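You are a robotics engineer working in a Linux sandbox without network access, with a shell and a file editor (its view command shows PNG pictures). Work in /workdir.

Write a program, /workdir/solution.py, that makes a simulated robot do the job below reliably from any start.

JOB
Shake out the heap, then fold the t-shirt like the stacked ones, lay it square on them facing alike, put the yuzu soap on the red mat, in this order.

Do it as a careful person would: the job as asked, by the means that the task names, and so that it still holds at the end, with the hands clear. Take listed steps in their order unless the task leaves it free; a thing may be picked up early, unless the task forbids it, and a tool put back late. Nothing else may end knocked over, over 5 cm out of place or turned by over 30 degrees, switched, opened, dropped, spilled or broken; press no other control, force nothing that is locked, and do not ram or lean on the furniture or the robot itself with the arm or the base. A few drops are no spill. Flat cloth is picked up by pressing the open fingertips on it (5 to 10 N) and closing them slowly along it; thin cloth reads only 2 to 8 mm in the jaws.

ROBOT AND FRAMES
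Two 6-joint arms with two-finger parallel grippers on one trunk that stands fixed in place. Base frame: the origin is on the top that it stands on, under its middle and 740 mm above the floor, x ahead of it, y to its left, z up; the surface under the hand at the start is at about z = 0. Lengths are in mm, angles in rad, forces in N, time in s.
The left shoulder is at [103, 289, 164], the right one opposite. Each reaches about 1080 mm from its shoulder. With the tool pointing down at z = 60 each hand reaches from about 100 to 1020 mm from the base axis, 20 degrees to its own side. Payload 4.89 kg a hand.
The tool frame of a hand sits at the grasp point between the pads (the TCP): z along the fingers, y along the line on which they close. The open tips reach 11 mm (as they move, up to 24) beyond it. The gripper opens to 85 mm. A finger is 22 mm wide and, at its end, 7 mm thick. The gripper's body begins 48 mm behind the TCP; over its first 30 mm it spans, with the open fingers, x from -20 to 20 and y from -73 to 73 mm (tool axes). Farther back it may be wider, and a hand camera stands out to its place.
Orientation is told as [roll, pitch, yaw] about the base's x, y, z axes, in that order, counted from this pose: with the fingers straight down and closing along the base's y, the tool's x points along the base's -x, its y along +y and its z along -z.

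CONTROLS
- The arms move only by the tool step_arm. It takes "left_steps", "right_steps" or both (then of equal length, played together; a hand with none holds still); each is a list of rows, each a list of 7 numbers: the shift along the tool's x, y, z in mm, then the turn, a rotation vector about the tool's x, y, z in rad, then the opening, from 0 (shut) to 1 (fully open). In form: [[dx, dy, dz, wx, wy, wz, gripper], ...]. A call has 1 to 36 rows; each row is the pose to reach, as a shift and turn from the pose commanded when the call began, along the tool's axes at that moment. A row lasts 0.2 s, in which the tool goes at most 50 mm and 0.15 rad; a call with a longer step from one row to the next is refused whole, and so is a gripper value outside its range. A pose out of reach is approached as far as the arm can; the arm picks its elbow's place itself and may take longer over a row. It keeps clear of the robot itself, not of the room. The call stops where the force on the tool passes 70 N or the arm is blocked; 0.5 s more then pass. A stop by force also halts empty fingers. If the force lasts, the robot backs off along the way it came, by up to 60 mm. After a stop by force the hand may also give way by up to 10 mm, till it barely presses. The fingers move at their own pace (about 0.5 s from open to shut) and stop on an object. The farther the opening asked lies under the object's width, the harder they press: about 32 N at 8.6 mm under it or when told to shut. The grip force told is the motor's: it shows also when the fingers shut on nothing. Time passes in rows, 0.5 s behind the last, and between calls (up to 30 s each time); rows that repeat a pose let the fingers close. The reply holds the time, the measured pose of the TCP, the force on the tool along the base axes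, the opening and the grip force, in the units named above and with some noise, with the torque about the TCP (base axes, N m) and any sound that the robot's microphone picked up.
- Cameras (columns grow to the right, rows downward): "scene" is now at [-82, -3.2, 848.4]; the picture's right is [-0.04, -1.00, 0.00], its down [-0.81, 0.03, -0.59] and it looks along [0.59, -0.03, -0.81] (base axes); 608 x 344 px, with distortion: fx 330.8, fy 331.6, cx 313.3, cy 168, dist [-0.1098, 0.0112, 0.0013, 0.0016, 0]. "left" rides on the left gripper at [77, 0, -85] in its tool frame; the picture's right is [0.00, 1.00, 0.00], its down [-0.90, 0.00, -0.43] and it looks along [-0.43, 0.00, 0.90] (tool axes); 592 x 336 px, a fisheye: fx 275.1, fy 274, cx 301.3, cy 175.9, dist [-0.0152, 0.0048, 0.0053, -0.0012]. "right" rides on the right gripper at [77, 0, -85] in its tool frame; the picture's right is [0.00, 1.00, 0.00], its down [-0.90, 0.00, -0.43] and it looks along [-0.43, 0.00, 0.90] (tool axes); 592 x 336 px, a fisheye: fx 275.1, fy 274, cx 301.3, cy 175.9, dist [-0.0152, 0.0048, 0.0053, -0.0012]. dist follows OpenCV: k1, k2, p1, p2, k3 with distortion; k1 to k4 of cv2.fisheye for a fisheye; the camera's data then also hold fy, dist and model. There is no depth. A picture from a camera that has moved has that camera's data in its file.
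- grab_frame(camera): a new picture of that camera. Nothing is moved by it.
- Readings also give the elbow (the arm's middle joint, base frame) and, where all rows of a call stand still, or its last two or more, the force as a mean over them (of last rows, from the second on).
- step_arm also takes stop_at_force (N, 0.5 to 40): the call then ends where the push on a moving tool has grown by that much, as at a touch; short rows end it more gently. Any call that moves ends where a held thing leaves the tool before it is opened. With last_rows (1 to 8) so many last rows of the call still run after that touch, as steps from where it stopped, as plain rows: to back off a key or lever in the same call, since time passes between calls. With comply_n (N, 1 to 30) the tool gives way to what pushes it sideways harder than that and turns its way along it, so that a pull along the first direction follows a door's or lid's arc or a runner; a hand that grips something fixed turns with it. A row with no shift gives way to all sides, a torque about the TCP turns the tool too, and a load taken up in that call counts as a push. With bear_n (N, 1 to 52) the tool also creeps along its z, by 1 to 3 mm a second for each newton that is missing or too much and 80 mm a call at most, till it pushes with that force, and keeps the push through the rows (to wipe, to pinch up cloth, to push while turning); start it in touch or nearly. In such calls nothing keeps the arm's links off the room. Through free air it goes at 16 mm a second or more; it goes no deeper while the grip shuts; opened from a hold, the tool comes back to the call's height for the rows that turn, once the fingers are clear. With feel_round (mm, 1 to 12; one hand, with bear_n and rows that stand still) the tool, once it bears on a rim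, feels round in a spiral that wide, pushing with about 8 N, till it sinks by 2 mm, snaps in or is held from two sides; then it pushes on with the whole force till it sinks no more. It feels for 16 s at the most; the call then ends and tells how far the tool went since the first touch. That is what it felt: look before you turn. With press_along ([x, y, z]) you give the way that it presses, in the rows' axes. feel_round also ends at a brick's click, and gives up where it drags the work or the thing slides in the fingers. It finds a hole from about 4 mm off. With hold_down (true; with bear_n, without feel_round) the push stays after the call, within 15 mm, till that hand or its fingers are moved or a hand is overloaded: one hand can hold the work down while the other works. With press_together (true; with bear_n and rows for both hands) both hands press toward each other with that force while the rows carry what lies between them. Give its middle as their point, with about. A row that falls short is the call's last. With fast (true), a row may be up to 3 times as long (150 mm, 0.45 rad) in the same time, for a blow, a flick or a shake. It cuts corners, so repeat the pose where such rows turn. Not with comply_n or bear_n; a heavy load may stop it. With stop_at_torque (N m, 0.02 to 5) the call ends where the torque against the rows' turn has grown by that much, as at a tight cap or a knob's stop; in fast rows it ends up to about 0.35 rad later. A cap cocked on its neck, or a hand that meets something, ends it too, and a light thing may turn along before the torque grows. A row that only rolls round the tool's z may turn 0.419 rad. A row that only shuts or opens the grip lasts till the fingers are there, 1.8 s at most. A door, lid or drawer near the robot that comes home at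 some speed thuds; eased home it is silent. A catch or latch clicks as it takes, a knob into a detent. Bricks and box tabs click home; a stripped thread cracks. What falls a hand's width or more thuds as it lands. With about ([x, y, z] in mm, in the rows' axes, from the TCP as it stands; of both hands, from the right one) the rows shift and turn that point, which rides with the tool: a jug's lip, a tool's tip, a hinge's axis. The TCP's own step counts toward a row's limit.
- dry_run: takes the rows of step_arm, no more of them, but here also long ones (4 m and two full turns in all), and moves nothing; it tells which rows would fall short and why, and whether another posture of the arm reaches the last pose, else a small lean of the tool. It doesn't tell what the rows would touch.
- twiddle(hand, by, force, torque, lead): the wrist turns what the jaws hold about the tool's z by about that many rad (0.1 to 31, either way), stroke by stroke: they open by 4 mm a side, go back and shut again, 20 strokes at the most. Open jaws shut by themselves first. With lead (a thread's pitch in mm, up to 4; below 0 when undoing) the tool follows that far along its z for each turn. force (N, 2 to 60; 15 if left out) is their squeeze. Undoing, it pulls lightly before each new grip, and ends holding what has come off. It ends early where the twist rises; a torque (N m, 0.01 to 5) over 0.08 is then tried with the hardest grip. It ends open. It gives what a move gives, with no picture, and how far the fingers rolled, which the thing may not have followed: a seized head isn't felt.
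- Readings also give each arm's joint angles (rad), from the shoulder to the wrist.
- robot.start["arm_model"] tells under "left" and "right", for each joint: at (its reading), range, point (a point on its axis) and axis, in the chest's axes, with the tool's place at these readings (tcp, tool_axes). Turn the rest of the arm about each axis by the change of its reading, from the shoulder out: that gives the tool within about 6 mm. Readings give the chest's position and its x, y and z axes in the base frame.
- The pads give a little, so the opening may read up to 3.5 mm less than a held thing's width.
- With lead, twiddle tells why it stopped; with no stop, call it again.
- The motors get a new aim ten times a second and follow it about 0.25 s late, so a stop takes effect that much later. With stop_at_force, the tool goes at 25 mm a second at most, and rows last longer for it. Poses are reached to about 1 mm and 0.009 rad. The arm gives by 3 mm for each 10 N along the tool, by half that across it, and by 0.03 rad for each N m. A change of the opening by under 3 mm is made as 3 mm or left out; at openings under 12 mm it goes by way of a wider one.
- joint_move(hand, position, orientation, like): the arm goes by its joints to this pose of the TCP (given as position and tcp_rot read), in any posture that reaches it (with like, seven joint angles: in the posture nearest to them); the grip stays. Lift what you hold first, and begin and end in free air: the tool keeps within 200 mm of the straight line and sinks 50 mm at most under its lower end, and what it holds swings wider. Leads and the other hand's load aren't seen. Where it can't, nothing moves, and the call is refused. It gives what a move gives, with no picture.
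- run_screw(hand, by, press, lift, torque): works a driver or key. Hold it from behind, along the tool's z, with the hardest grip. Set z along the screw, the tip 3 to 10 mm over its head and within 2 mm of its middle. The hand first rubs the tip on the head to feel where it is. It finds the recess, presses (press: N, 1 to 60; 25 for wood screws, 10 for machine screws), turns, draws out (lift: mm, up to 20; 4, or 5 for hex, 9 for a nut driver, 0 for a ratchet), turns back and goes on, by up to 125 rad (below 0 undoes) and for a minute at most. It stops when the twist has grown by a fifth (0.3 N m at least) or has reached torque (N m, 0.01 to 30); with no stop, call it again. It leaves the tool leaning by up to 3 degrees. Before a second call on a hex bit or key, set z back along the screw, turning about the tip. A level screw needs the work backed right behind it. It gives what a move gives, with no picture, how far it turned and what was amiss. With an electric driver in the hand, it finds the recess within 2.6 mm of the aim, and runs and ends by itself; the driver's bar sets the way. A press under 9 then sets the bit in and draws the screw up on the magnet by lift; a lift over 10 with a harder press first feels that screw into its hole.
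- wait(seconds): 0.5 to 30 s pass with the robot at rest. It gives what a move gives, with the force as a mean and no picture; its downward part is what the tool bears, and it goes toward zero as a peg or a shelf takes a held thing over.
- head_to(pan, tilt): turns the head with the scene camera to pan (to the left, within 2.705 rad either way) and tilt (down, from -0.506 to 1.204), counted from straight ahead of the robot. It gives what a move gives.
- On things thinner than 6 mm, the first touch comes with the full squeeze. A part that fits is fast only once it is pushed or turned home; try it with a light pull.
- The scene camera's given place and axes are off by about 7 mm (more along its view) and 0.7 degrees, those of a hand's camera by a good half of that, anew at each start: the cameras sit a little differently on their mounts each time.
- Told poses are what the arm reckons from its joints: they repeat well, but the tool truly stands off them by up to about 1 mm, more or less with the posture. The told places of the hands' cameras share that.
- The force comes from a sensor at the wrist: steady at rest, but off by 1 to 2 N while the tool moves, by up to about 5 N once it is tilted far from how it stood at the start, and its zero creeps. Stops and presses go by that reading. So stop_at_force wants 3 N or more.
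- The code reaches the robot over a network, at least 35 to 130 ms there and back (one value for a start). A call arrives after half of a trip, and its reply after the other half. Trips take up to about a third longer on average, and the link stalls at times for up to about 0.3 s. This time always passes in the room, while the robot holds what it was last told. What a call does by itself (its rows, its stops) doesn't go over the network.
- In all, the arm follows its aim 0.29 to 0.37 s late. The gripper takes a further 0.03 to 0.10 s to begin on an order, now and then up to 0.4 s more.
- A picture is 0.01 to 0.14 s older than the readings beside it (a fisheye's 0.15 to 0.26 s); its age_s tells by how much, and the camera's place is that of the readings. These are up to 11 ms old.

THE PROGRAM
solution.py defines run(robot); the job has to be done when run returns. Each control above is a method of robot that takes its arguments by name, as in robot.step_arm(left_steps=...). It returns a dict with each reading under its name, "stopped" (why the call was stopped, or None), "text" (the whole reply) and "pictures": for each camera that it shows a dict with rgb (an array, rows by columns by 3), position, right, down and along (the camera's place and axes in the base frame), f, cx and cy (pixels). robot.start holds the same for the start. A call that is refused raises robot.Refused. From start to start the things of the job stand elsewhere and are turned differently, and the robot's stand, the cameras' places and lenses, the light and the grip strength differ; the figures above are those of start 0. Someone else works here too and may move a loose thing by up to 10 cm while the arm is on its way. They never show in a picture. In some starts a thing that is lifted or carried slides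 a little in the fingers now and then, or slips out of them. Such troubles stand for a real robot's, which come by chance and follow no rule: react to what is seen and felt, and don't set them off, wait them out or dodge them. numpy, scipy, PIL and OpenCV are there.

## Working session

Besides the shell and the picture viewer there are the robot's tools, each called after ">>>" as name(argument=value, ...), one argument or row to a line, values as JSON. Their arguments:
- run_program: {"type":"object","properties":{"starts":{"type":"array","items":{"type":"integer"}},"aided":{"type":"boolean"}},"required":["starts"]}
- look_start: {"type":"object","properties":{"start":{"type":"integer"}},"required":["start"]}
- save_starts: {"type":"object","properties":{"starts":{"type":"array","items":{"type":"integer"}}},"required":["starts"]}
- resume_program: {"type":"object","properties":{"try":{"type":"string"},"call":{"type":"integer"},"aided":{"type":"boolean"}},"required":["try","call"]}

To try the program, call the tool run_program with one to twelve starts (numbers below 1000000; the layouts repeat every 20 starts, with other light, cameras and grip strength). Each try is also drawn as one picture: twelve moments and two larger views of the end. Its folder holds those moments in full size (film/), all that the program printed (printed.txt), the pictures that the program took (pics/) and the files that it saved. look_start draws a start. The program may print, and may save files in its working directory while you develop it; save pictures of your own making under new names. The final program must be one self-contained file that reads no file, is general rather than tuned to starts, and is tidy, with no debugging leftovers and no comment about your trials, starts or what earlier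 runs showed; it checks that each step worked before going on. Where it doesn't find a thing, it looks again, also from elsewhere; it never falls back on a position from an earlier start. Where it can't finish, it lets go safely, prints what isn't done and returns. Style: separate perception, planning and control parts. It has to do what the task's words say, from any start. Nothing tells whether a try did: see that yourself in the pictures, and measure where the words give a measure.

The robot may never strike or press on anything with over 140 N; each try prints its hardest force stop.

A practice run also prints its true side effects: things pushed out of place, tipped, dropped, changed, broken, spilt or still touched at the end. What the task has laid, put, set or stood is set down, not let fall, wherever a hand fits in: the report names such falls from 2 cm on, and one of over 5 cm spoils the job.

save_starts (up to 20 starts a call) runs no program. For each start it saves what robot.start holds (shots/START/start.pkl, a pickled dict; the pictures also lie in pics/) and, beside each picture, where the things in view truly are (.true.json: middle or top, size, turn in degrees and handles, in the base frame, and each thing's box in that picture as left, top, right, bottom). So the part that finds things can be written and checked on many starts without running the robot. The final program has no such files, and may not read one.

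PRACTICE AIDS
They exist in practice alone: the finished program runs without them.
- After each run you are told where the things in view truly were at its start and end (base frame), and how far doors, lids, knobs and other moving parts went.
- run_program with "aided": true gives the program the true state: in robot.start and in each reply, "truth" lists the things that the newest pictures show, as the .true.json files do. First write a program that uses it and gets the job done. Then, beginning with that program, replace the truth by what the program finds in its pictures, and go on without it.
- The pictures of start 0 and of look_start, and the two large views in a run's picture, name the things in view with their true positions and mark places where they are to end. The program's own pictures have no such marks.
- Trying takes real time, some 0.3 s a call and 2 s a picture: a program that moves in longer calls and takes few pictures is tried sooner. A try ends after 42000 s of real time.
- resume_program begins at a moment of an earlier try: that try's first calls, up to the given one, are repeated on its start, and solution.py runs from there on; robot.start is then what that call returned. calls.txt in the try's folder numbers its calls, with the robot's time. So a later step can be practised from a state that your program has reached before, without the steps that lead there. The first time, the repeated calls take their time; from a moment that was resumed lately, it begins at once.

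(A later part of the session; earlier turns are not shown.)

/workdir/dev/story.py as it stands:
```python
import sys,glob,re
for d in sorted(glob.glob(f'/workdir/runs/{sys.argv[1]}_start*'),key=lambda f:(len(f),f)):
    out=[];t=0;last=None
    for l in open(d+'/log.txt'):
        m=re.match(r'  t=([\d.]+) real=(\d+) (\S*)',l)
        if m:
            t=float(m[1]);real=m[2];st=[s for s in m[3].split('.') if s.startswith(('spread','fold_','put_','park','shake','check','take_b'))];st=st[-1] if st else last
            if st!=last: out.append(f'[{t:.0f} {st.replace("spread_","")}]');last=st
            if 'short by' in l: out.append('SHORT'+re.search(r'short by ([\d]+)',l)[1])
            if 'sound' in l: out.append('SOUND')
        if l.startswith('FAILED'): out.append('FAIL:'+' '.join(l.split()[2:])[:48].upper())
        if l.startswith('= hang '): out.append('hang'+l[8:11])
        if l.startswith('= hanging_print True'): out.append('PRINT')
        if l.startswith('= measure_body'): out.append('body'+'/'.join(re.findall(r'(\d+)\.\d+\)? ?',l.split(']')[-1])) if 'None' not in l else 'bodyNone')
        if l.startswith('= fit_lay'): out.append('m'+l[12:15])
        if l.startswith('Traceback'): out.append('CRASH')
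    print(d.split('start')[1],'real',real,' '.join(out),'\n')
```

>>> run_program(
  starts=[40,42,45,48,50,51,53,54,56,57,59,44],
  aided=true,
)

```text
start 40: the program ran to its end; ended at 296 s after 205 calls; force stops 0; side effects: none; picture: runs/017_start40/film.png
truly, at the start (base frame, mm): blue t-shirt middle [463.0, 106.0, 37.0], its own corners (two of the hem, then the upper outer ends) [[469.0, 179.0, 3.0], [484.0, 94.0, 20.0], [361.0, 94.0, 1.0], [541.0, 158.0, 1.0]], the middle of its top edge [412.0, 15.0, 3.0], 16% lying open; yuzu soap middle [684.0, 380.0, 12.0], turned -116.0 degrees; red mat top [531.0, -524.0, 6.0], turned -71.0 degrees; folded blue t-shirt middle [465.0, -356.0, 36.0], turned -70.0 degrees; folded blue t-shirt middle [478.0, -357.0, 15.0], turned -72.0 degrees; black guest tray middle [491.0, -408.0, 10.0], turned -71.0 degrees
truly, at the end (base frame, mm): blue t-shirt middle [460.0, -360.0, 61.0], its own corners (two of the hem, then the upper outer ends) [[556.0, -281.0, 61.0], [585.0, -346.0, 65.0], [492.0, -394.0, 56.0], [488.0, -309.0, 59.0]], the middle of its top edge [562.0, -323.0, 55.0], 26% lying open; yuzu soap middle [535.0, -523.0, 19.0], turned -161.0 degrees; red mat top [531.0, -524.0, 6.0], turned -71.0 degrees; black guest tray middle [491.0, -408.0, 10.0], turned -71.0 degrees; folded blue t-shirt middle [465.0, -356.0, 36.0], turned -70.0 degrees; folded blue t-shirt middle [478.0, -357.0, 15.0], turned -72.0 degrees

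start 42: the program ran to its end; ended at 332 s after 234 calls; force stops 1, the hardest at 86 N; side effects: none; picture: runs/017_start42/film.png
truly, at the start (base frame, mm): blue t-shirt middle [440.0, 164.0, 37.0], its own corners (two of the hem, then the upper outer ends) [[442.0, 237.0, 3.0], [462.0, 152.0, 20.0], [340.0, 145.0, 1.0], [516.0, 220.0, 1.0]], the middle of its top edge [395.0, 70.0, 3.0], 16% lying open; yuzu soap middle [656.0, 444.0, 12.0], turned -86.0 degrees; red mat top [416.0, -522.0, 6.0], turned -108.0 degrees; folded blue t-shirt middle [465.0, -348.0, 36.0], turned -107.0 degrees; folded blue t-shirt middle [472.0, -358.0, 15.0], turned -109.0 degrees; black guest tray middle [454.0, -405.0, 10.0], turned -108.0 degrees
truly, at the end (base frame, mm): blue t-shirt middle [460.0, -352.0, 59.0], its own corners (two of the hem, then the upper outer ends) [[590.0, -348.0, 55.0], [563.0, -416.0, 62.0], [451.0, -391.0, 63.0], [514.0, -299.0, 61.0]], the middle of its top edge [565.0, -386.0, 53.0], 27% lying open; yuzu soap middle [413.0, -523.0, 19.0], turned 163.0 degrees; red mat top [416.0, -522.0, 6.0], turned -108.0 degrees; black guest tray middle [454.0, -405.0, 10.0], turned -108.0 degrees; folded blue t-shirt middle [465.0, -348.0, 36.0], turned -107.0 degrees; folded blue t-shirt middle [472.0, -358.0, 15.0], turned -109.0 degrees

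start 45: the program ran to its end; ended at 275 s after 198 calls; force stops 0; side effects: none; picture: runs/017_start45/film.png
truly, at the start (base frame, mm): blue t-shirt middle [466.0, 144.0, 37.0], its own corners (two of the hem, then the upper outer ends) [[472.0, 217.0, 3.0], [487.0, 131.0, 20.0], [365.0, 131.0, 1.0], [544.0, 197.0, 1.0]], the middle of its top edge [416.0, 53.0, 3.0], 16% lying open; yuzu soap middle [606.0, 447.0, 12.0], turned -102.0 degrees; red mat top [507.0, -486.0, 6.0], turned -76.0 degrees; folded blue t-shirt middle [457.0, -312.0, 36.0], turned -75.0 degrees; folded blue t-shirt middle [471.0, -311.0, 15.0], turned -78.0 degrees; black guest tray middle [478.0, -366.0, 10.0], turned -76.0 degrees
truly, at the end (base frame, mm): blue t-shirt middle [447.0, -319.0, 59.0], its own corners (two of the hem, then the upper outer ends) [[556.0, -246.0, 60.0], [573.0, -324.0, 61.0], [464.0, -359.0, 58.0], [461.0, -269.0, 55.0]], the middle of its top edge [551.0, -288.0, 62.0], 27% lying open; yuzu soap middle [509.0, -486.0, 19.0], turned -166.0 degrees; red mat top [507.0, -486.0, 6.0], turned -76.0 degrees; black guest tray middle [478.0, -366.0, 10.0], turned -76.0 degrees; folded blue t-shirt middle [457.0, -312.0, 36.0], turned -75.0 degrees; folded blue t-shirt middle [471.0, -311.0, 15.0], turned -78.0 degrees

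start 48: the program ran to its end; ended at 294 s after 220 calls; force stops 0; side effects: none; picture: runs/017_start48/film.png
truly, at the start (base frame, mm): blue t-shirt middle [399.0, 155.0, 37.0], its own corners (two of the hem, then the upper outer ends) [[397.0, 82.0, 3.0], [377.0, 166.0, 20.0], [499.0, 174.0, 1.0], [324.0, 98.0, 1.0]], the middle of its top edge [444.0, 249.0, 3.0], 17% lying open; yuzu soap middle [619.0, 490.0, 12.0], turned -106.0 degrees; red mat top [544.0, -523.0, 6.0], turned -65.0 degrees; folded blue t-shirt middle [460.0, -364.0, 36.0], turned -63.0 degrees
truly, at the end (base frame, mm): blue t-shirt middle [470.0, 161.0, 22.0], its own corners (two of the hem, then the upper outer ends) [[482.0, 235.0, 43.0], [499.0, 11.0, 31.0], [408.0, 32.0, 1.0], [460.0, 303.0, 1.0]], the middle of its top edge [474.0, 172.0, 4.0], 23% lying open; yuzu soap middle [160.0, -167.0, 12.0], turned -117.0 degrees; red mat top [544.0, -523.0, 6.0], turned -65.0 degrees
Not done: shake out, fold and stack the t-shirt; put the soap on the mat. Reason: the shirt does not come flat.

start 50: the program ran to its end; ended at 347 s after 224 calls; force stops 0; side effects: none; picture: runs/017_start50/film.png
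truly, at the start (base frame, mm): blue t-shirt middle [468.0, 129.0, 37.0], its own corners (two of the hem, then the upper outer ends) [[476.0, 202.0, 3.0], [490.0, 116.0, 20.0], [367.0, 118.0, 1.0], [548.0, 180.0, 1.0]], the middle of its top edge [417.0, 39.0, 3.0], 16% lying open; yuzu soap middle [609.0, 393.0, 12.0], turned -85.0 degrees; red mat top [492.0, -516.0, 6.0], turned -97.0 degrees; folded blue t-shirt middle [507.0, -336.0, 36.0], turned -96.0 degrees; folded blue t-shirt middle [516.0, -348.0, 15.0], turned -98.0 degrees
truly, at the end (base frame, mm): blue t-shirt middle [499.0, -335.0, 60.0], its own corners (two of the hem, then the upper outer ends) [[618.0, -291.0, 55.0], [597.0, -384.0, 52.0], [521.0, -396.0, 58.0], [532.0, -284.0, 63.0]], the middle of its top edge [614.0, -356.0, 48.0], 27% lying open; yuzu soap middle [493.0, -517.0, 19.0], turned 173.0 degrees; red mat top [492.0, -516.0, 6.0], turned -97.0 degrees; black guest tray middle [507.0, -394.0, 10.0], turned -97.0 degrees; folded blue t-shirt middle [507.0, -336.0, 36.0], turned -96.0 degrees; folded blue t-shirt middle [516.0, -348.0, 15.0], turned -98.0 degrees

start 51: the program ran to its end; ended at 210 s after 114 calls; force stops 0; side effects: none; picture: runs/017_start51/film.png
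truly, at the start (base frame, mm): blue t-shirt middle [384.0, 138.0, 35.0], its own corners (two of the hem, then the upper outer ends) [[326.0, 109.0, 1.0], [373.0, 160.0, 1.0], [490.0, 136.0, 2.0], [411.0, 101.0, 1.0]], the middle of its top edge [401.0, 118.0, 77.0], 17% lying open; yuzu soap middle [511.0, 541.0, 12.0], turned -98.0 degrees; red mat top [477.0, -473.0, 6.0], turned -89.0 degrees; folded blue t-shirt middle [467.0, -293.0, 36.0], turned -88.0 degrees; folded blue t-shirt middle [477.0, -303.0, 15.0], turned -91.0 degrees; black guest tray middle [475.0, -350.0, 10.0], turned -89.0 degrees
truly, at the end (base frame, mm): blue t-shirt middle [582.0, 158.0, 12.0], its own corners (two of the hem, then the upper outer ends) [[434.0, 370.0, 8.0], [499.0, 198.0, 26.0], [692.0, -106.0, 29.0], [580.0, 383.0, 23.0]], the middle of its top edge [556.0, 103.0, 16.0], 35% lying open; yuzu soap middle [160.0, -170.0, 12.0], turned -117.0 degrees; red mat top [477.0, -473.0, 6.0], turned -89.0 degrees; folded blue t-shirt middle [467.0, -293.0, 36.0], turned -88.0 degrees; folded blue t-shirt middle [477.0, -303.0, 15.0], turned -91.0 degrees
Not done: shake out, fold and stack the t-shirt; put the soap on the mat. Reason: the shirt does not come flat.

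start 53: the program ran to its end; ended at 290 s after 196 calls; force stops 0; side effects: none; picture: runs/017_start53/film.png
truly, at the start (base frame, mm): blue t-shirt middle [414.0, 176.0, 37.0], its own corners (two of the hem, then the upper outer ends) [[415.0, 250.0, 3.0], [437.0, 166.0, 20.0], [315.0, 156.0, 1.0], [488.0, 235.0, 1.0]], the middle of its top edge [372.0, 81.0, 3.0], 16% lying open; yuzu soap middle [529.0, 387.0, 12.0], turned -66.0 degrees; red mat top [456.0, -441.0, 6.0], turned -93.0 degrees; folded blue t-shirt middle [459.0, -261.0, 36.0], turned -92.0 degrees; folded blue t-shirt middle [469.0, -274.0, 15.0], turned -95.0 degrees
truly, at the end (base frame, mm): blue t-shirt middle [446.0, -268.0, 59.0], its own corners (two of the hem, then the upper outer ends) [[558.0, -225.0, 66.0], [557.0, -322.0, 67.0], [479.0, -341.0, 56.0], [467.0, -188.0, 58.0]], the middle of its top edge [556.0, -262.0, 67.0], 26% lying open; yuzu soap middle [456.0, -443.0, 19.0], turned 176.0 degrees; red mat top [456.0, -441.0, 6.0], turned -93.0 degrees; black guest tray middle [463.0, -319.0, 10.0], turned -93.0 degrees; folded blue t-shirt middle [460.0, -261.0, 36.0], turned -92.0 degrees; folded blue t-shirt middle [469.0, -274.0, 15.0], turned -95.0 degrees

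start 54: the program ran to its end; ended at 270 s after 201 calls; force stops 0; side effects: none; picture: runs/017_start54/film.png
truly, at the start (base frame, mm): blue t-shirt middle [446.0, 82.0, 35.0], its own corners (two of the hem, then the upper outer ends) [[508.0, 100.0, 1.0], [452.0, 59.0, 1.0], [343.0, 106.0, 2.0], [426.0, 124.0, 1.0]], the middle of its top edge [433.0, 105.0, 77.0], 17% lying open; yuzu soap middle [564.0, 404.0, 12.0], turned -82.0 degrees; red mat top [314.0, -619.0, 6.0], turned -115.0 degrees
truly, at the end (base frame, mm): blue t-shirt middle [374.0, -452.0, 61.0], its own corners (two of the hem, then the upper outer ends) [[466.0, -491.0, 53.0], [450.0, -551.0, 57.0], [391.0, -435.0, 55.0], [362.0, -436.0, 57.0]], the middle of its top edge [486.0, -514.0, 51.0], 27% lying open; yuzu soap middle [308.0, -638.0, 19.0], turned 150.0 degrees; red mat top [311.0, -625.0, 6.0], turned -116.0 degrees; black guest tray middle [364.0, -514.0, 10.0], turned -116.0 degrees; folded blue t-shirt middle [382.0, -459.0, 36.0], turned -114.0 degrees; folded blue t-shirt middle [388.0, -471.0, 15.0], turned -117.0 degrees

start 56: the program ran to its end; ended at 307 s after 185 calls; force stops 0; side effects: none; picture: runs/017_start56/film.png
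truly, at the start (base frame, mm): blue t-shirt middle [451.0, 122.0, 37.0], its own corners (two of the hem, then the upper outer ends) [[457.0, 196.0, 3.0], [472.0, 110.0, 20.0], [350.0, 109.0, 1.0], [529.0, 175.0, 1.0]], the middle of its top edge [401.0, 31.0, 3.0], 16% lying open; yuzu soap middle [613.0, 391.0, 12.0], turned -84.0 degrees; red mat top [520.0, -522.0, 6.0], turned -70.0 degrees; folded blue t-shirt middle [452.0, -355.0, 36.0], turned -69.0 degrees; folded blue t-shirt middle [465.0, -356.0, 15.0], turned -72.0 degrees; black guest tray middle [478.0, -407.0, 10.0], turned -70.0 degrees
truly, at the end (base frame, mm): blue t-shirt middle [426.0, 77.0, 4.0], its own corners (two of the hem, then the upper outer ends) [[678.0, 259.0, 2.0], [680.0, -83.0, 12.0], [329.0, -108.0, 1.0], [287.0, 257.0, 1.0]], the middle of its top edge [206.0, 74.0, 2.0], 95% lying open; yuzu soap middle [162.0, -168.0, 12.0], turned -117.0 degrees; red mat top [520.0, -522.0, 6.0], turned -70.0 degrees; folded blue t-shirt middle [452.0, -355.0, 36.0], turned -69.0 degrees; folded blue t-shirt middle [465.0, -356.0, 15.0], turned -72.0 degrees
Not done: shake out, fold and stack the t-shirt; put the soap on the mat. Reason: dev time limit.

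start 57: the program ran to its end; ended at 297 s after 189 calls; force stops 0; side effects: none; picture: runs/017_start57/film.png
truly, at the start (base frame, mm): blue t-shirt middle [428.0, 148.0, 37.0], its own corners (two of the hem, then the upper outer ends) [[426.0, 74.0, 3.0], [406.0, 159.0, 20.0], [528.0, 166.0, 1.0], [353.0, 91.0, 1.0]], the middle of its top edge [473.0, 242.0, 3.0], 17% lying open; yuzu soap middle [687.0, 465.0, 12.0], turned -124.0 degrees; red mat top [525.0, -473.0, 6.0], turned -71.0 degrees
truly, at the end (base frame, mm): blue t-shirt middle [446.0, -315.0, 59.0], its own corners (two of the hem, then the upper outer ends) [[537.0, -234.0, 57.0], [574.0, -316.0, 60.0], [453.0, -270.0, 51.0], [474.0, -349.0, 59.0]], the middle of its top edge [556.0, -275.0, 62.0], 28% lying open; yuzu soap middle [524.0, -470.0, 19.0], turned -161.0 degrees; red mat top [525.0, -473.0, 6.0], turned -71.0 degrees; black guest tray middle [486.0, -356.0, 10.0], turned -71.0 degrees; folded blue t-shirt middle [461.0, -304.0, 36.0], turned -70.0 degrees; folded blue t-shirt middle [475.0, -302.0, 15.0], turned -73.0 degrees

start 59: the program ran to its end; ended at 311 s after 206 calls; force stops 0; side effects: none; picture: runs/017_start59/film.png
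truly, at the start (base frame, mm): blue t-shirt middle [410.0, 113.0, 35.0], its own corners (two of the hem, then the upper outer ends) [[351.0, 88.0, 1.0], [400.0, 135.0, 1.0], [516.0, 103.0, 2.0], [435.0, 74.0, 1.0]], the middle of its top edge [426.0, 92.0, 77.0], 17% lying open; yuzu soap middle [620.0, 321.0, 12.0], turned -113.0 degrees; red mat top [536.0, -522.0, 6.0], turned -67.0 degrees; folded blue t-shirt middle [458.0, -359.0, 36.0], turned -66.0 degrees; folded blue t-shirt middle [471.0, -360.0, 15.0], turned -68.0 degrees; black guest tray middle [487.0, -409.0, 10.0], turned -67.0 degrees
truly, at the end (base frame, mm): blue t-shirt middle [448.0, -370.0, 59.0], its own corners (two of the hem, then the upper outer ends) [[548.0, -287.0, 62.0], [566.0, -352.0, 65.0], [497.0, -421.0, 59.0], [452.0, -317.0, 55.0]], the middle of its top edge [539.0, -321.0, 54.0], 27% lying open; yuzu soap middle [535.0, -523.0, 19.0], turned -156.0 degrees; red mat top [536.0, -522.0, 6.0], turned -67.0 degrees; black guest tray middle [487.0, -409.0, 10.0], turned -67.0 degrees; folded blue t-shirt middle [458.0, -359.0, 36.0], turned -66.0 degrees; folded blue t-shirt middle [471.0, -360.0, 15.0], turned -68.0 degrees

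start 44: the program ran to its end; ended at 291 s after 206 calls; force stops 0; side effects: none; picture: runs/017_start44/film.png
truly, at the start (base frame, mm): blue t-shirt middle [479.0, 107.0, 37.0], its own corners (two of the hem, then the upper outer ends) [[490.0, 180.0, 3.0], [499.0, 93.0, 20.0], [377.0, 102.0, 1.0], [561.0, 154.0, 1.0]], the middle of its top edge [423.0, 20.0, 3.0], 16% lying open; yuzu soap middle [659.0, 296.0, 12.0], turned -72.0 degrees; red mat top [426.0, -498.0, 6.0], turned -112.0 degrees; folded blue t-shirt middle [486.0, -328.0, 36.0], turned -110.0 degrees; folded blue t-shirt middle [492.0, -342.0, 15.0], turned -113.0 degrees; black guest tray middle [471.0, -384.0, 10.0], turned -112.0 degrees
truly, at the end (base frame, mm): blue t-shirt middle [474.0, -331.0, 58.0], its own corners (two of the hem, then the upper outer ends) [[603.0, -336.0, 62.0], [564.0, -405.0, 63.0], [480.0, -380.0, 59.0], [498.0, -309.0, 63.0]], the middle of its top edge [582.0, -364.0, 56.0], 28% lying open; yuzu soap middle [421.0, -498.0, 19.0], turned 158.0 degrees; red mat top [426.0, -498.0, 6.0], turned -112.0 degrees; black guest tray middle [471.0, -384.0, 10.0], turned -112.0 degrees; folded blue t-shirt middle [486.0, -328.0, 36.0], turned -110.0 degrees; folded blue t-shirt middle [492.0, -342.0, 15.0], turned -113.0 degrees
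```

```bash
cd /workdir/dev; cp ../solution.py old/solution017.py; cp -r src old/src017; python3 story.py 017; python3 pile2.py 017 b.png; python3 sides.py 017
```

```text
40 real 3500 [8 park_soap] [34 shake_out] [37 across] hang510 [88 further] m.95 [91 across] hang572 [128 further] m.97 [131 by_sleeves] hang504 [152 further] m.97 [155 by_hem] hang335 PRINT hang338 [200 fold_sides] body477/347/5 [202 fold_side] [215 fold_sides] [218 fold_side] [229 fold_in_half] body482/205/10 [249 put_on_stack] body252/205/10 [273 check_pile] [275 put_soap_on_mat] 

42 real 3833 [9 park_soap] [36 shake_out] [38 across] hang527 [91 further] m.83 [94 across] hang528 [134 further] m.94 [136 by_sleeves] hang524 [161 further] m.96 [164 by_hem] hang332 PRINT hang327 [215 fold_sides] body474/345/5 [218 fold_side] [232 fold_sides] [234 fold_side] [250 fold_in_half] body484/205/15 [273 put_on_stack] body253/210/7 [297 check_pile] [299 put_soap_on_mat] FAIL:STOPPED IN ROW 2 (RIGHT HAND): THE FORCE ON THE  

44 real 3188 [8 park_soap] [44 shake_out] [46 across] hang546 [101 further] m.93 [104 across] hang495 [143 further] m.97 [145 by_hem] hang334 PRINT hang330 [195 fold_sides] body469/345/7 [197 fold_side] [209 fold_sides] [211 fold_side] [223 fold_in_half] body482/205/12 [245 put_on_stack] body254/212/4 [268 check_pile] [271 put_soap_on_mat] 

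45 real 3327 [8 park_soap] [34 shake_out] [37 across] hang522 [91 further] m.95 [94 across] hang525 [130 further] m.96 [133 by_hem] hang335 PRINT hang328 [178 fold_sides] body471/350/7 [181 fold_side] [195 fold_sides] [198 fold_side] [209 fold_in_half] body481/205/7 [230 put_on_stack] body249/205/7 [253 check_pile] [255 put_soap_on_mat] 

48 real 3528 [7 park_soap] [34 shake_out] [38 across] hang401 [94 further] m.90 [97 by_hem] hang315 [123 fold_sides] body440/333/5 [124 further] m.90 [127 by_hem] hang326 [152 fold_sides] body436/341/4 [153 further] m.92 [156 by_hem] hang334 [181 fold_sides] body433/344/4 [182 further] m.92 [185 by_hem] hang351 [210 fold_sides] body433/344/7 [212 further] m.93 [214 by_hem] hang340 [239 fold_sides] body440/344/5 [241 further] m.94 [243 by_hem] hang338 [269 fold_sides] body442/343/2 [271 further] m.94 [274 by_hem] FAIL:THE SHIRT DOES NOT COME FLAT [282 put_down] FAIL:SHIRT DOES NOT COME FLAT 

50 real 3998 [8 park_soap] [34 shake_out] [37 across] hang512 [90 further] m.89 [93 across] hang424 [129 further] m.90 [132 across] hang572 [170 further] m.96 [173 by_sleeves] hang517 [198 further] m.95 [201 by_hem] hang337 PRINT hang334 [247 fold_sides] body462/340/2 [250 fold_side] [263 fold_sides] [266 fold_side] [279 fold_in_half] body472/210/10 [300 put_on_stack] body254/210/10 [324 check_pile] [326 put_soap_on_mat] 

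51 real 2686 [7 park_soap] [35 shake_out] [38 across] hang496 [95 further] m.88 [98 across] hang512 [136 further] m.84 [139 across] hang495 [180 further] m.89 [183 by_sleeves] hang501 [208 further] m.65 FAIL:SHIRT DOES NOT COME FLAT 

53 real 3397 [7 park_soap] [33 shake_out] [36 across] hang532 [87 further] m.92 [90 across] hang504 [131 further] m.96 [134 by_hem] hang342 PRINT hang327 [182 fold_sides] body475/347/4 [185 fold_side] [198 fold_sides] [200 fold_side] [214 fold_in_half] body482/205/15 [236 put_on_stack] body256/205/5 [261 check_pile] [263 put_soap_on_mat] 

54 real 2961 [8 park_soap] FAIL:STOPPED IN ROW 6 (LEFT HAND): THE HELD THING LEF FAIL:STOPPED IN ROW 7 (LEFT HAND): THE HELD THING LEF [61 shake_out] [64 across] hang553 [117 further] m.97 [120 by_sleeves] hang518 [142 further] m.97 [144 by_hem] hang343 [168 fold_sides] body485/345/5 [170 fold_side] [186 fold_sides] [189 fold_side] [201 fold_in_half] body487/205/7 [222 put_on_stack] body257/210/5 [247 check_pile] [249 put_soap_on_mat] 

56 real 3950 [9 park_soap] [34 shake_out] [37 across] hang516 [90 further] m.87 [93 across] hang497 [137 further] m.95 [141 by_hem] FAIL:STOPPED IN ROW 1 (LEFT HAND): THE HELD THING LEF [154 put_down] [167 shake_out] [169 across] hang557 [227 further] m.98 [231 by_sleeves] hang528 [256 further] m.96 [259 by_hem] hang341 PRINT hang340 

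57 real 3467 [8 park_soap] [37 shake_out] [40 across] hang456 [95 further] m.93 [99 across] hang577 [139 further] m.96 [142 by_sleeves] hang509 [164 further] m.96 [168 by_hem] hang335 [192 fold_sides] body475/342/2 [195 fold_side] [208 fold_sides] [210 fold_side] [227 fold_in_half] body476/197/12 [249 put_on_stack] body253/200/7 [273 check_pile] [276 put_soap_on_mat] 

59 real 3645 [9 park_soap] [35 shake_out] [38 across] hang497 [95 further] m.95 [98 across] hang483 [135 further] m.97 [138 by_sleeves] hang515 [161 further] m.97 [164 by_hem] hang345 PRINT hang338 [214 fold_sides] body476/355/7 [216 fold_side] [229 fold_sides] [232 fold_side] [243 fold_in_half] body490/200/7 [263 put_on_stack] body256/202/12 [287 check_pile] [290 put_soap_on_mat] 

40/d082_ stack [ 1.5 -3.6] 239 218 pile along [-116. -105.  110.  123.] across [-112. -101.   95.  101.] ('box', 239, 212, 1, 'fill', np.float64(0.9), 'print', [-29.0, -6.0])
          corners seen [105.  96.] [-108.   90.] [ -97. -111.] [123. -88.] true [109. 100.] [-111.   92.] [-109. -106.] [125. -87.] z 61.0 91.0 own [111.  39.] [116. -32.] [ 12. -45.] [38. 36.] [102.  -2.]
42/d082_ stack [-0.3 -5.5] 239 216 pile along [-117. -108.  111.  126.] across [-118. -109.   90.   97.] ('box', 242, 215, 0, 'fill', np.float64(0.91), 'print', [-20.0, -14.0])
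          corners seen [123.  85.] [-103.   90.] [-102. -114.] [ 110. -105.] true [124.  90.] [-103.   93.] [-100. -113.] [120. -98.] z 59.0 90.0 own [120.  37.] [114. -36.] [ -1. -45.] [33. 61.] [107.  -7.]
44/d082_ stack [-1.4 -3.5] 240 217 pile along [-124. -115.  105.  119.] across [-117. -110.   95.  103.] ('box', 238, 221, -2, 'fill', np.float64(0.93), 'print', [-28.0, -6.0])
          corners seen [116.  87.] [-110.  101.] [-122. -111.] [ 104. -109.] true [117.  91.] [-108.  102.] [-115. -114.] [ 107. -108.] z 58.0 85.0 own [113.  32.] [100. -46.] [ 12. -51.] [ 5. 22.] [103.  -1.]
45/d078_ stack [ 2.4 -3.8] 239 217 pile along [-120. -115.  109.  118.] across [-113. -106.   94.  101.] ('box', 237, 214, -1, 'fill', np.float64(0.95), 'print', [-35.0, -6.0])
          corners seen [111.  90.] [-116.   95.] [-116. -110.] [ 112. -103.] true [110.  85.] [-120.   96.] [-118. -109.] [ 110. -102.] z 59.0 82.0 own [113.  38.] [109. -42.] [ -5. -47.] [15. 40.] [97. -1.]
50/d087_ stack [ 0.2 -3.4] 238 216 pile along [-117. -110.  108.  124.] across [-111. -105.  100.  107.] ('box', 240, 218, 0, 'fill', np.float64(0.91), 'print', [-20.0, -8.0])
          corners seen [112.  96.] [-108.  104.] [-116. -102.] [  85. -106.] true [107.  98.] [-108.  102.] [-112. -105.] [  91. -106.] z 60.0 89.0 own [106.  56.] [ 95. -38.] [ 20. -58.] [19. 54.] [109.  -9.]
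53/d078_ stack [-0.9 -3.2] 238 216 pile along [-129. -119.  100.  112.] across [-120. -108.   90.   98.] ('box', 234, 212, 3, 'fill', np.float64(0.95), 'print', [-38.0, -7.0])
          corners seen [104.  89.] [-126.   90.] [-114. -114.] [ 108. -100.] true [104.  92.] [-128.   89.] [-114. -115.] [107. -96.] z 59.0 89.0 own [97. 39.] [ 99. -58.] [ 22. -79.] [ 4. 73.] [95.  2.]
54/d075_ stack [-0.5 -5.3] 239 217 pile along [-118. -112.  112.  127.] across [-108. -102.  100.  110.] ('box', 243, 218, -2, 'fill', np.float64(0.92), 'print', [-31.0, 6.0])
          corners seen [118.  80.] [-111.  106.] [-117. -102.] [ 103. -105.] true [120.  83.] [-111.  112.] [-116.  -99.] [ 107. -101.] z 61.0 88.0 own [89.  6.] [100. -55.] [-2. 26.] [-28.  14.] [117.  -7.]
57/d072_ stack [-0.5 -1.7] 239 218 pile along [-129. -119.  101.  117.] across [-113. -104.  100.  106.] ('box', 244, 218, 1, 'fill', np.float64(0.91), 'print', [-43.0, 0.0])
          corners seen [ 94. 100.] [-121.  101.] [-116. -105.] [ 105. -101.] true [ 99. 103.] [-125.   92.] [-119. -110.] [109. -99.] z 59.0 84.0 own [95. 40.] [102. -50.] [ 4. 35.] [ -3. -47.] [99. -5.]
59/d082_ stack [-2.6 -3.5] 240 218 pile along [-128. -122.  104.  112.] across [-116. -105.   91.  100.] ('box', 242, 210, 2, 'fill', np.float64(0.94), 'print', [-40.0, -7.0])
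          corners seen [108.  87.] [-125.   90.] [-120. -112.] [105. -94.] true [114.  89.] [-122.   96.] [-118. -108.] [114. -87.] z 59.0 79.0 own [112.  29.] [102. -38.] [ 10. -73.] [12. 41.] [89.  2.]
40 None neck seen 7 true [11. 12.  9.] hem [ 170. -162.] after1 [108. 107. 106. 100.] far side [0.] final [106. 107. 104.  97.] [ 97. 101. 104. 103.] refits [('r', -1), ('l', -16), ('l', -1), ('r', -5)]
42 None neck seen 3 true [5. 6. 1.] hem [ 175. -162.] after1 [101. 100. 107. 107.] far side [-2.] final [ 98.  97. 107. 105.] [ 94.  98. 103. 100.] refits [('r', 1), ('l', 1), ('l', -2), ('r', 3)]
44 None neck seen 2 true [3. 4. 2.] hem [ 168. -166.] after1 [95. 96. 98. 99.] far side [0.] final [95. 96. 98. 97.] [105. 106. 107. 109.] refits [('r', 0), ('l', -5), ('l', -2), ('r', -5)]
45 None neck seen 5 true [ 9. 10.  6.] hem [ 177. -163.] after1 [103. 100. 102.  96.] far side [0.] final [100. 100. 102.  94.] [100. 102. 106. 106.] refits [('r', 4), ('l', -1), ('l', 1), ('r', 4)]
50 None neck seen 0 true [10. 10.  7.] hem [ 181. -154.] after1 [106. 105. 107. 112.] far side [-3.] final [103. 105. 107. 109.] [ 99. 100. 103. 101.] refits [('r', 13), ('l', 4), ('l', 4), ('r', 5)]
53 None neck seen -0 true [4. 4. 1.] hem [ 172. -168.] after1 [ 92.  94.  97. 102.] far side [0.] final [ 92.  94.  97. 100.] [103. 104. 105. 105.] refits [('r', 1), ('l', -8), ('l', -2), ('r', 1)]
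54 None neck seen -8 true [ -9.  -9. -10.] hem [ 168. -160.] after1 [ 90.  96. 100. 100.] far side [0.] final [ 98.  99. 100.  97.] [107. 106. 105. 103.] refits [('r', 1), ('l', -6), ('l', 1), ('r', 1)]
57 None neck seen -5 true [-5. -4. -5.] hem [ 169. -162.] after1 [102. 106. 110. 113.] far side [0.] final [105. 106. 110. 111.] [93. 94. 87. 87.] refits [('r', 1), ('l', -7), ('l', -7), ('r', -1)]
59 None neck seen 2 true [-1.  0. -5.] hem [ 175. -171.] after1 [ 96.  98. 100.  96.] far side [-2.] final [ 94.  95. 100.  96.] [101. 105. 105. 102.] refits [('r', -9), ('l', -3), ('l', -2), ('r', 3)]
```

View /workdir/dev/b.png

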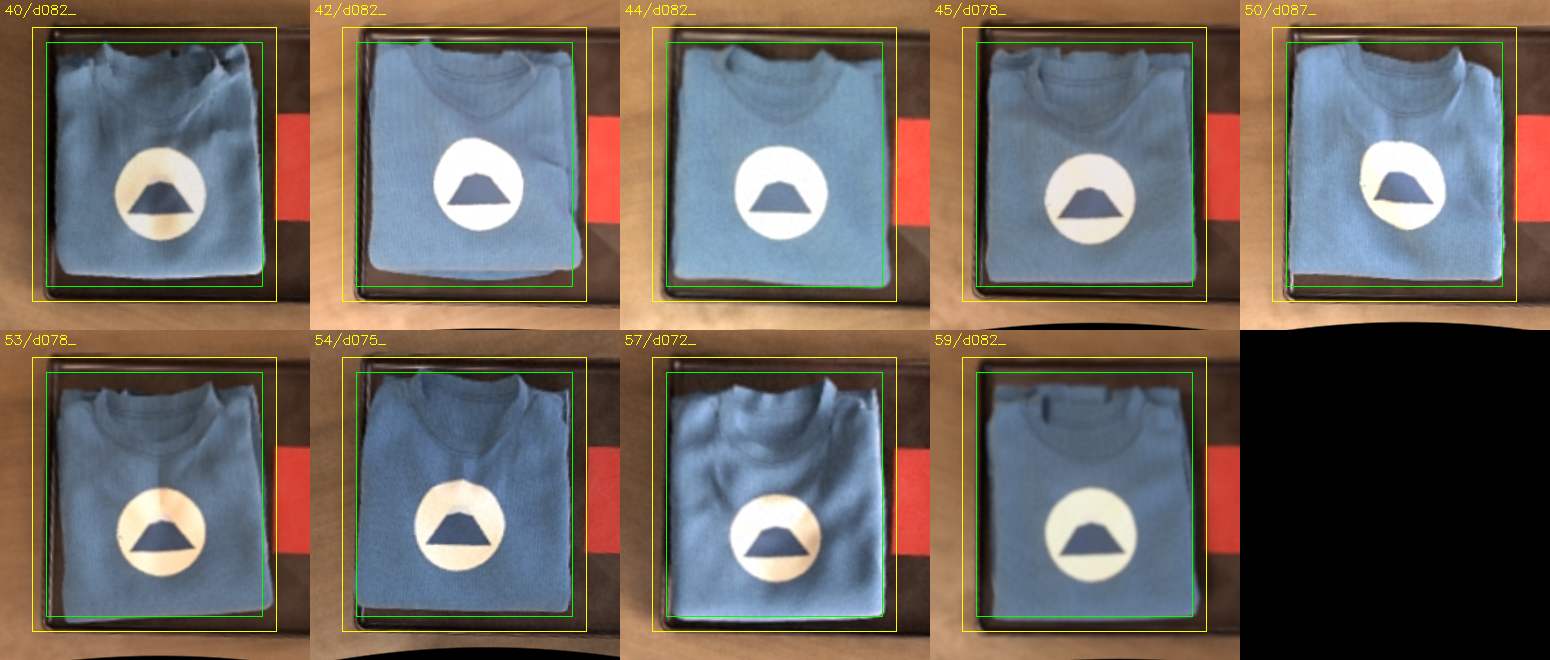

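```bash
cd /workdir/dev; grep -B22 -A26 "^FAILED" ../runs/017_start42/log.txt | cut -c1-250; echo; grep -B22 -A3 -m1 "^FAILED" ../runs/017_start56/log.txt | cut -c1-250
```

```text
PIC d079_put_on_stack.let_go+down_scene 0.23 [[528.0, -320.0, 74.0], [507.0, -406.0, 92.0], [449.0, -393.0, 63.0], [502.0, -298.0, 59.0]] [512.0, -365.0, 71.0]
PIC d080_put_on_stack.let_go+down_left
PIC d081_put_on_stack.let_go+down_right
  t=293.4 real=3735 put_on_stack.let_go l:[ 607. -309.  190.] F[ 0. -1. -2.] w30.0 g0 r:[ 561. -457.  190.] F[-0.  0. -0.] w30.4 g0 
  t=296.7 real=3745 check_pile.look_at_stack l:[401. 339. 421.] F[ 0. -1. -0.] w30.0 g0 r:[ 466. -351.  400.] F[-1.  0. -0.] w85.2 g0 
PIC d082_check_pile.look_at_stack_right
= find_mat ([ 415.59 -524.35] [ 0.95 -0.32] 122.38 92.97)
= find_stack (([ 466.01 -360.02] [ 0.95 -0.3 ] 242.36 215.38) [ 441.68 -355.62])
  t=299.2 real=3751 put_soap_on_mat.move_soap.search_soap l:[400. 339. 421.] F[ 0. -0. -0.] w30.0 g0 r:[ 159. -170.  274.] F[-0.  0.  0.] w75.2 g0 
PIC d083_put_soap_on_mat.move_soap.search_soap_right
= find_soap ([ 161.17 -168.37] [0.47 0.88] 58.41 44.06)
PIC d084_put_soap_on_mat.move_soap.mat_right
= find_mat None
  t=301.7 real=3758 put_soap_on_mat.move_soap.take_soap l:[400. 339. 421.] F[ 0. -1. -0.] w30.0 g0 r:[ 162. -168.  124.] F[-0.  0.  1.] w75.2 g0 
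PIC d085_put_soap_on_mat.move_soap.take_soap_right
= find_soap ([ 162.54 -164.47] [0.5  0.87] 58.98 39.44)
  t=303.1 real=3761 put_soap_on_mat.move_soap.take_soap l:[400. 339. 421.] F[ 0. -1. -0.] w30.0 g0 r:[ 162. -164.   69.] F[0. 0. 0.] w75.2 g0 
PIC d086_put_soap_on_mat.move_soap.take_soap_right
= find_soap None
  t=304.1 real=3764 put_soap_on_mat.move_soap.take_soap l:[400. 339. 421.] F[ 0. -1. -0.] w30.0 g0 r:[ 163. -165.   56.] F[0. 1. 0.] w75.2 g0 
  t=306.3 real=3768 put_soap_on_mat.move_soap.take_soap l:[400. 339. 421.] F[ 0. -1. -0.] w30.0 g0 r:[ 163. -164.   19.] F[-0.  0.  1.] w75.2 g0 
  t=307.2 real=3770 put_soap_on_mat.move_soap.take_soap l:[400. 339. 421.] F[ 0. -1. -0.] w30.0 g0 r:[ 163. -164.   20.] F[-0.  0.  0.] w56.0 g0 stopped in row 2 (right hand): the force on the tool passed its limit at 86 N (the readings are from afte
FAILED put_soap_on_mat.move_soap.take_soap stopped in row 2 (right hand): the force on the tool passed its limit at 86 N (the readings are from after the stop); the commanded pose is now the measured one
  t=308.9 real=3774 put_soap_on_mat.move_soap l:[400. 339. 421.] F[ 0. -1. -0.] w30.0 g0 r:[ 163. -165.  116.] F[-0.  0.  0.] w65.2 g0 
  t=311.1 real=3778 put_soap_on_mat.move_soap.search_soap l:[400. 339. 421.] F[ 0. -1. -0.] w30.0 g0 r:[ 163. -164.  274.] F[0. 0. 0.] w76.5 g0 
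PIC d087_put_soap_on_mat.move_soap.search_soap_right
= find_soap ([ 158.95 -168.25] [0.45 0.89] 55.68 40.92)
PIC d088_put_soap_on_mat.move_soap.mat_right
= find_mat None
  t=313.6 real=3784 put_soap_on_mat.move_soap.take_soap l:[400. 339. 421.] F[ 0. -1. -0.] w30.0 g0 r:[ 159. -168.  124.] F[-0.  0.  0.] w76.5 g0 
PIC d089_put_soap_on_mat.move_soap.take_soap_right
= find_soap ([ 163.99 -164.94] [0.55 0.83] 57.41 39.94)
  t=315.0 real=3787 put_soap_on_mat.move_soap.take_soap l:[400. 339. 421.] F[ 0. -1. -0.] w30.0 g0 r:[ 164. -165.   69.] F[0. 0. 0.] w76.5 g0 
PIC d090_put_soap_on_mat.move_soap.take_soap_right
= find_soap None
  t=316.0 real=3789 put_soap_on_mat.move_soap.take_soap l:[400. 339. 421.] F[ 0. -0. -0.] w30.0 g0 r:[ 164. -165.   56.] F[-0.  0.  0.] w76.5 g0 
  t=318.2 real=3794 put_soap_on_mat.move_soap.take_soap l:[400. 339. 421.] F[ 0. -1. -0.] w30.0 g0 r:[ 165. -165.   19.] F[-1.  0.  0.] w76.5 g0 
  t=319.4 real=3796 put_soap_on_mat.move_soap.take_soap l:[400. 339. 421.] F[ 0. -0. -0.] w30.0 g0 r:[ 164. -165.   28.] F[-0.  1. -1.] w38.8 g24 
  t=323.9 real=3808 put_soap_on_mat.move_soap l:[401. 339. 421.] F[ 0. -0. -0.] w30.0 g0 r:[ 416. -524.   65.] F[-0.  1.  0.] w38.8 g23 
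  t=326.3 real=3819 put_soap_on_mat.move_soap l:[400. 339. 421.] F[ 0. -0. -0.] w30.0 g0 r:[ 416. -524.   29.] F[0. 0. 1.] w38.4 g22 stopped in row 1 (right hand): the force on the tool changed by as much as was asked; the commanded pose now l
  t=328.1 real=3826 put_soap_on_mat.move_soap l:[400. 339. 421.] F[ 0. -0. -0.] w30.0 g0 r:[ 416. -524.  117.] F[-1.  1. -0.] w65.2 g0 
  t=329.8 real=3829 put_soap_on_mat.move_soap.search_soap l:[400. 339. 421.] F[ 0. -0. -0.] w30.0 g0 r:[ 416. -523.  274.] F[ 0.  1. -0.] w75.6 g0 
PIC d091_put_soap_on_mat.move_soap.search_soap_right
= find_soap ([ 414.79 -524.34] [ 0.96 -0.29] 61.87 40.36)
PIC d092_put_soap_on_mat.move_soap.mat_right
= find_mat ([ 416.74 -522.9 ] [ 0.95 -0.32] 121.43 92.02)
  t=331.6 real=3833 withdraw l:[400. 340. 418.] F[ 0. -0.  0.] w59.6 g0 r:[ 417. -523.  278.] F[-0.  0. -0.] w60.4 g0 
PIC d093_+end_scene 0.27 [[590.0, -348.0, 55.0], [563.0, -416.0, 62.0], [451.0, -391.0, 63.0], [514.0, -299.0, 61.0]] [565.0, -386.0, 53.0]
PIC d094_+end_right

  t=131.4 real=1651 spread_further.spread_across.lay l:[666. 388.  37.] F[-1. -0. -0.] w5.2 g5 r:[ 666. -108.   37.] F[ 0.  2. -2.] w2.8 g35 
  t=134.4 real=1672 spread_further.spread_across.lay.let_go l:[690. 388. 144.] F[ 0.  1. -1.] w29.6 g0 r:[ 691. -108.  144.] F[ 0.  0. -0.] w30.0 g0 
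  t=136.9 real=1676 spread_further.look_at_shirt l:[401. 340. 424.] F[ 0. -0. -0.] w29.6 g0 r:[ 402. -131.  422.] F[ 0.  0. -0.] w30.0 g0 
PIC d023_spread_further.look_at_shirt_scene 0.74 [[322.0, -39.0, 2.0], [311.0, 299.0, 11.0], [650.0, 403.0, 13.0], [650.0, -100.0, 16.0]] [578.0, 150.0, 6.0]
= fit_lay (0.95 (([294.48 293.55] 280.27 366.95) ([318.66 -55.62] 274.12 357.89)) (([651.14 411.76] 5.27 5.51) ([ 660.44 -124.16] 16.75 19.39)))
= end_pinches {l:([326.97 278.9 ] [-1.   -0.07] [-0.07  1.  ] 27.00) r:([344.31 -31.31] [-1.   -0.07] [ 0.07 -1.  ] 27.00)}
  t=140.6 real=1684 spread_further.spread_by_hem.pinch l:[305. 278. 111.] F[ 0. -0. -0.] w45.2 g0 r:[320. -32. 112.] F[0. 0. 0.] w45.2 g0 
PIC d024_spread_further.spread_by_hem.pinch_left
= refit [326.97 278.9 ] -> [9.87 9.84]
PIC d025_spread_further.spread_by_hem.pinch_right
= refit [344.31 -31.31] -> [3.37 5.09]
  t=142.6 real=1699 spread_further.spread_by_hem.pinch l:[313. 288.  24.] F[-1. -1.  4.] w45.2 g0 r:[324. -28.  24.] F[-1.  0.  2.] w45.2 g0 
= tip_height 2.60
= tip_height 2.70
  t=145.1 real=1743 spread_further.spread_by_hem.pinch l:[333. 289.  26.] F[-2. -1.  6.] w5.2 g4 r:[341. -26.  25.] F[-2.  1.  5.] w2.4 g36 
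  t=146.0 real=1761 spread_further.spread_by_hem.pinch l:[333. 289.  26.] F[-1.  0.  4.] w5.2 g5 r:[342. -26.  25.] F[-2.  1.  4.] w2.4 g36 
  t=146.9 real=1776 spread_further.spread_by_hem.pinch l:[333. 289.  26.] F[-0.  0.  4.] w5.2 g5 r:[342. -26.  25.] F[-2.  1.  4.] w2.4 g36 
  t=147.9 real=1793 spread_further.spread_by_hem.pinch l:[333. 289.  26.] F[-0. -1.  6.] w5.2 g4 r:[342. -26.  25.] F[-2.  1.  5.] w2.4 g36 
PIC d026_spread_further.spread_by_hem+held_left
PIC d027_spread_further.spread_by_hem+held_right
  t=151.5 real=1854 spread_further.spread_by_hem.hang l:[428. 262. 512.] F[ 0.  0. -1.] w5.2 g5 r:[431. -41. 512.] F[-0.  0. -1.] w2.4 g36 
  t=153.3 real=1883 spread_further.spread_by_hem.hang l:[429. 293. 513.] F[ 0.  0. -1.] w0.0 g29 r:[431. -74. 513.] F[ 0.  0. -1.] w2.4 g36 stopped in row 1 (left hand): the held thing left the tool; the commanded pose is now the measured one
FAILED spread_further.spread_by_hem.hang stopped in row 1 (left hand): the held thing left the tool; the commanded pose is now the measured one
  t=154.3 real=1896 put_down l:[429. 294. 513.] F[ 0.  0. -0.] w0.0 g29 r:[431. -74. 512.] F[ 0.  0. -1.] w2.4 g36 
  t=156.7 real=1928 put_down l:[380. 611. 301.] F[ 0. -1. -0.] w40.4 g0 r:[431. -73. 512.] F[ 0.  0. -1.] w2.4 g36 
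  t=159.1 real=1956 put_down l:[380. 610. 302.] F[ 1. -0.  0.] w40.4 g0 r:[457. 146. 588.] F[-1.  0. -0.] w2.4 g36 
```

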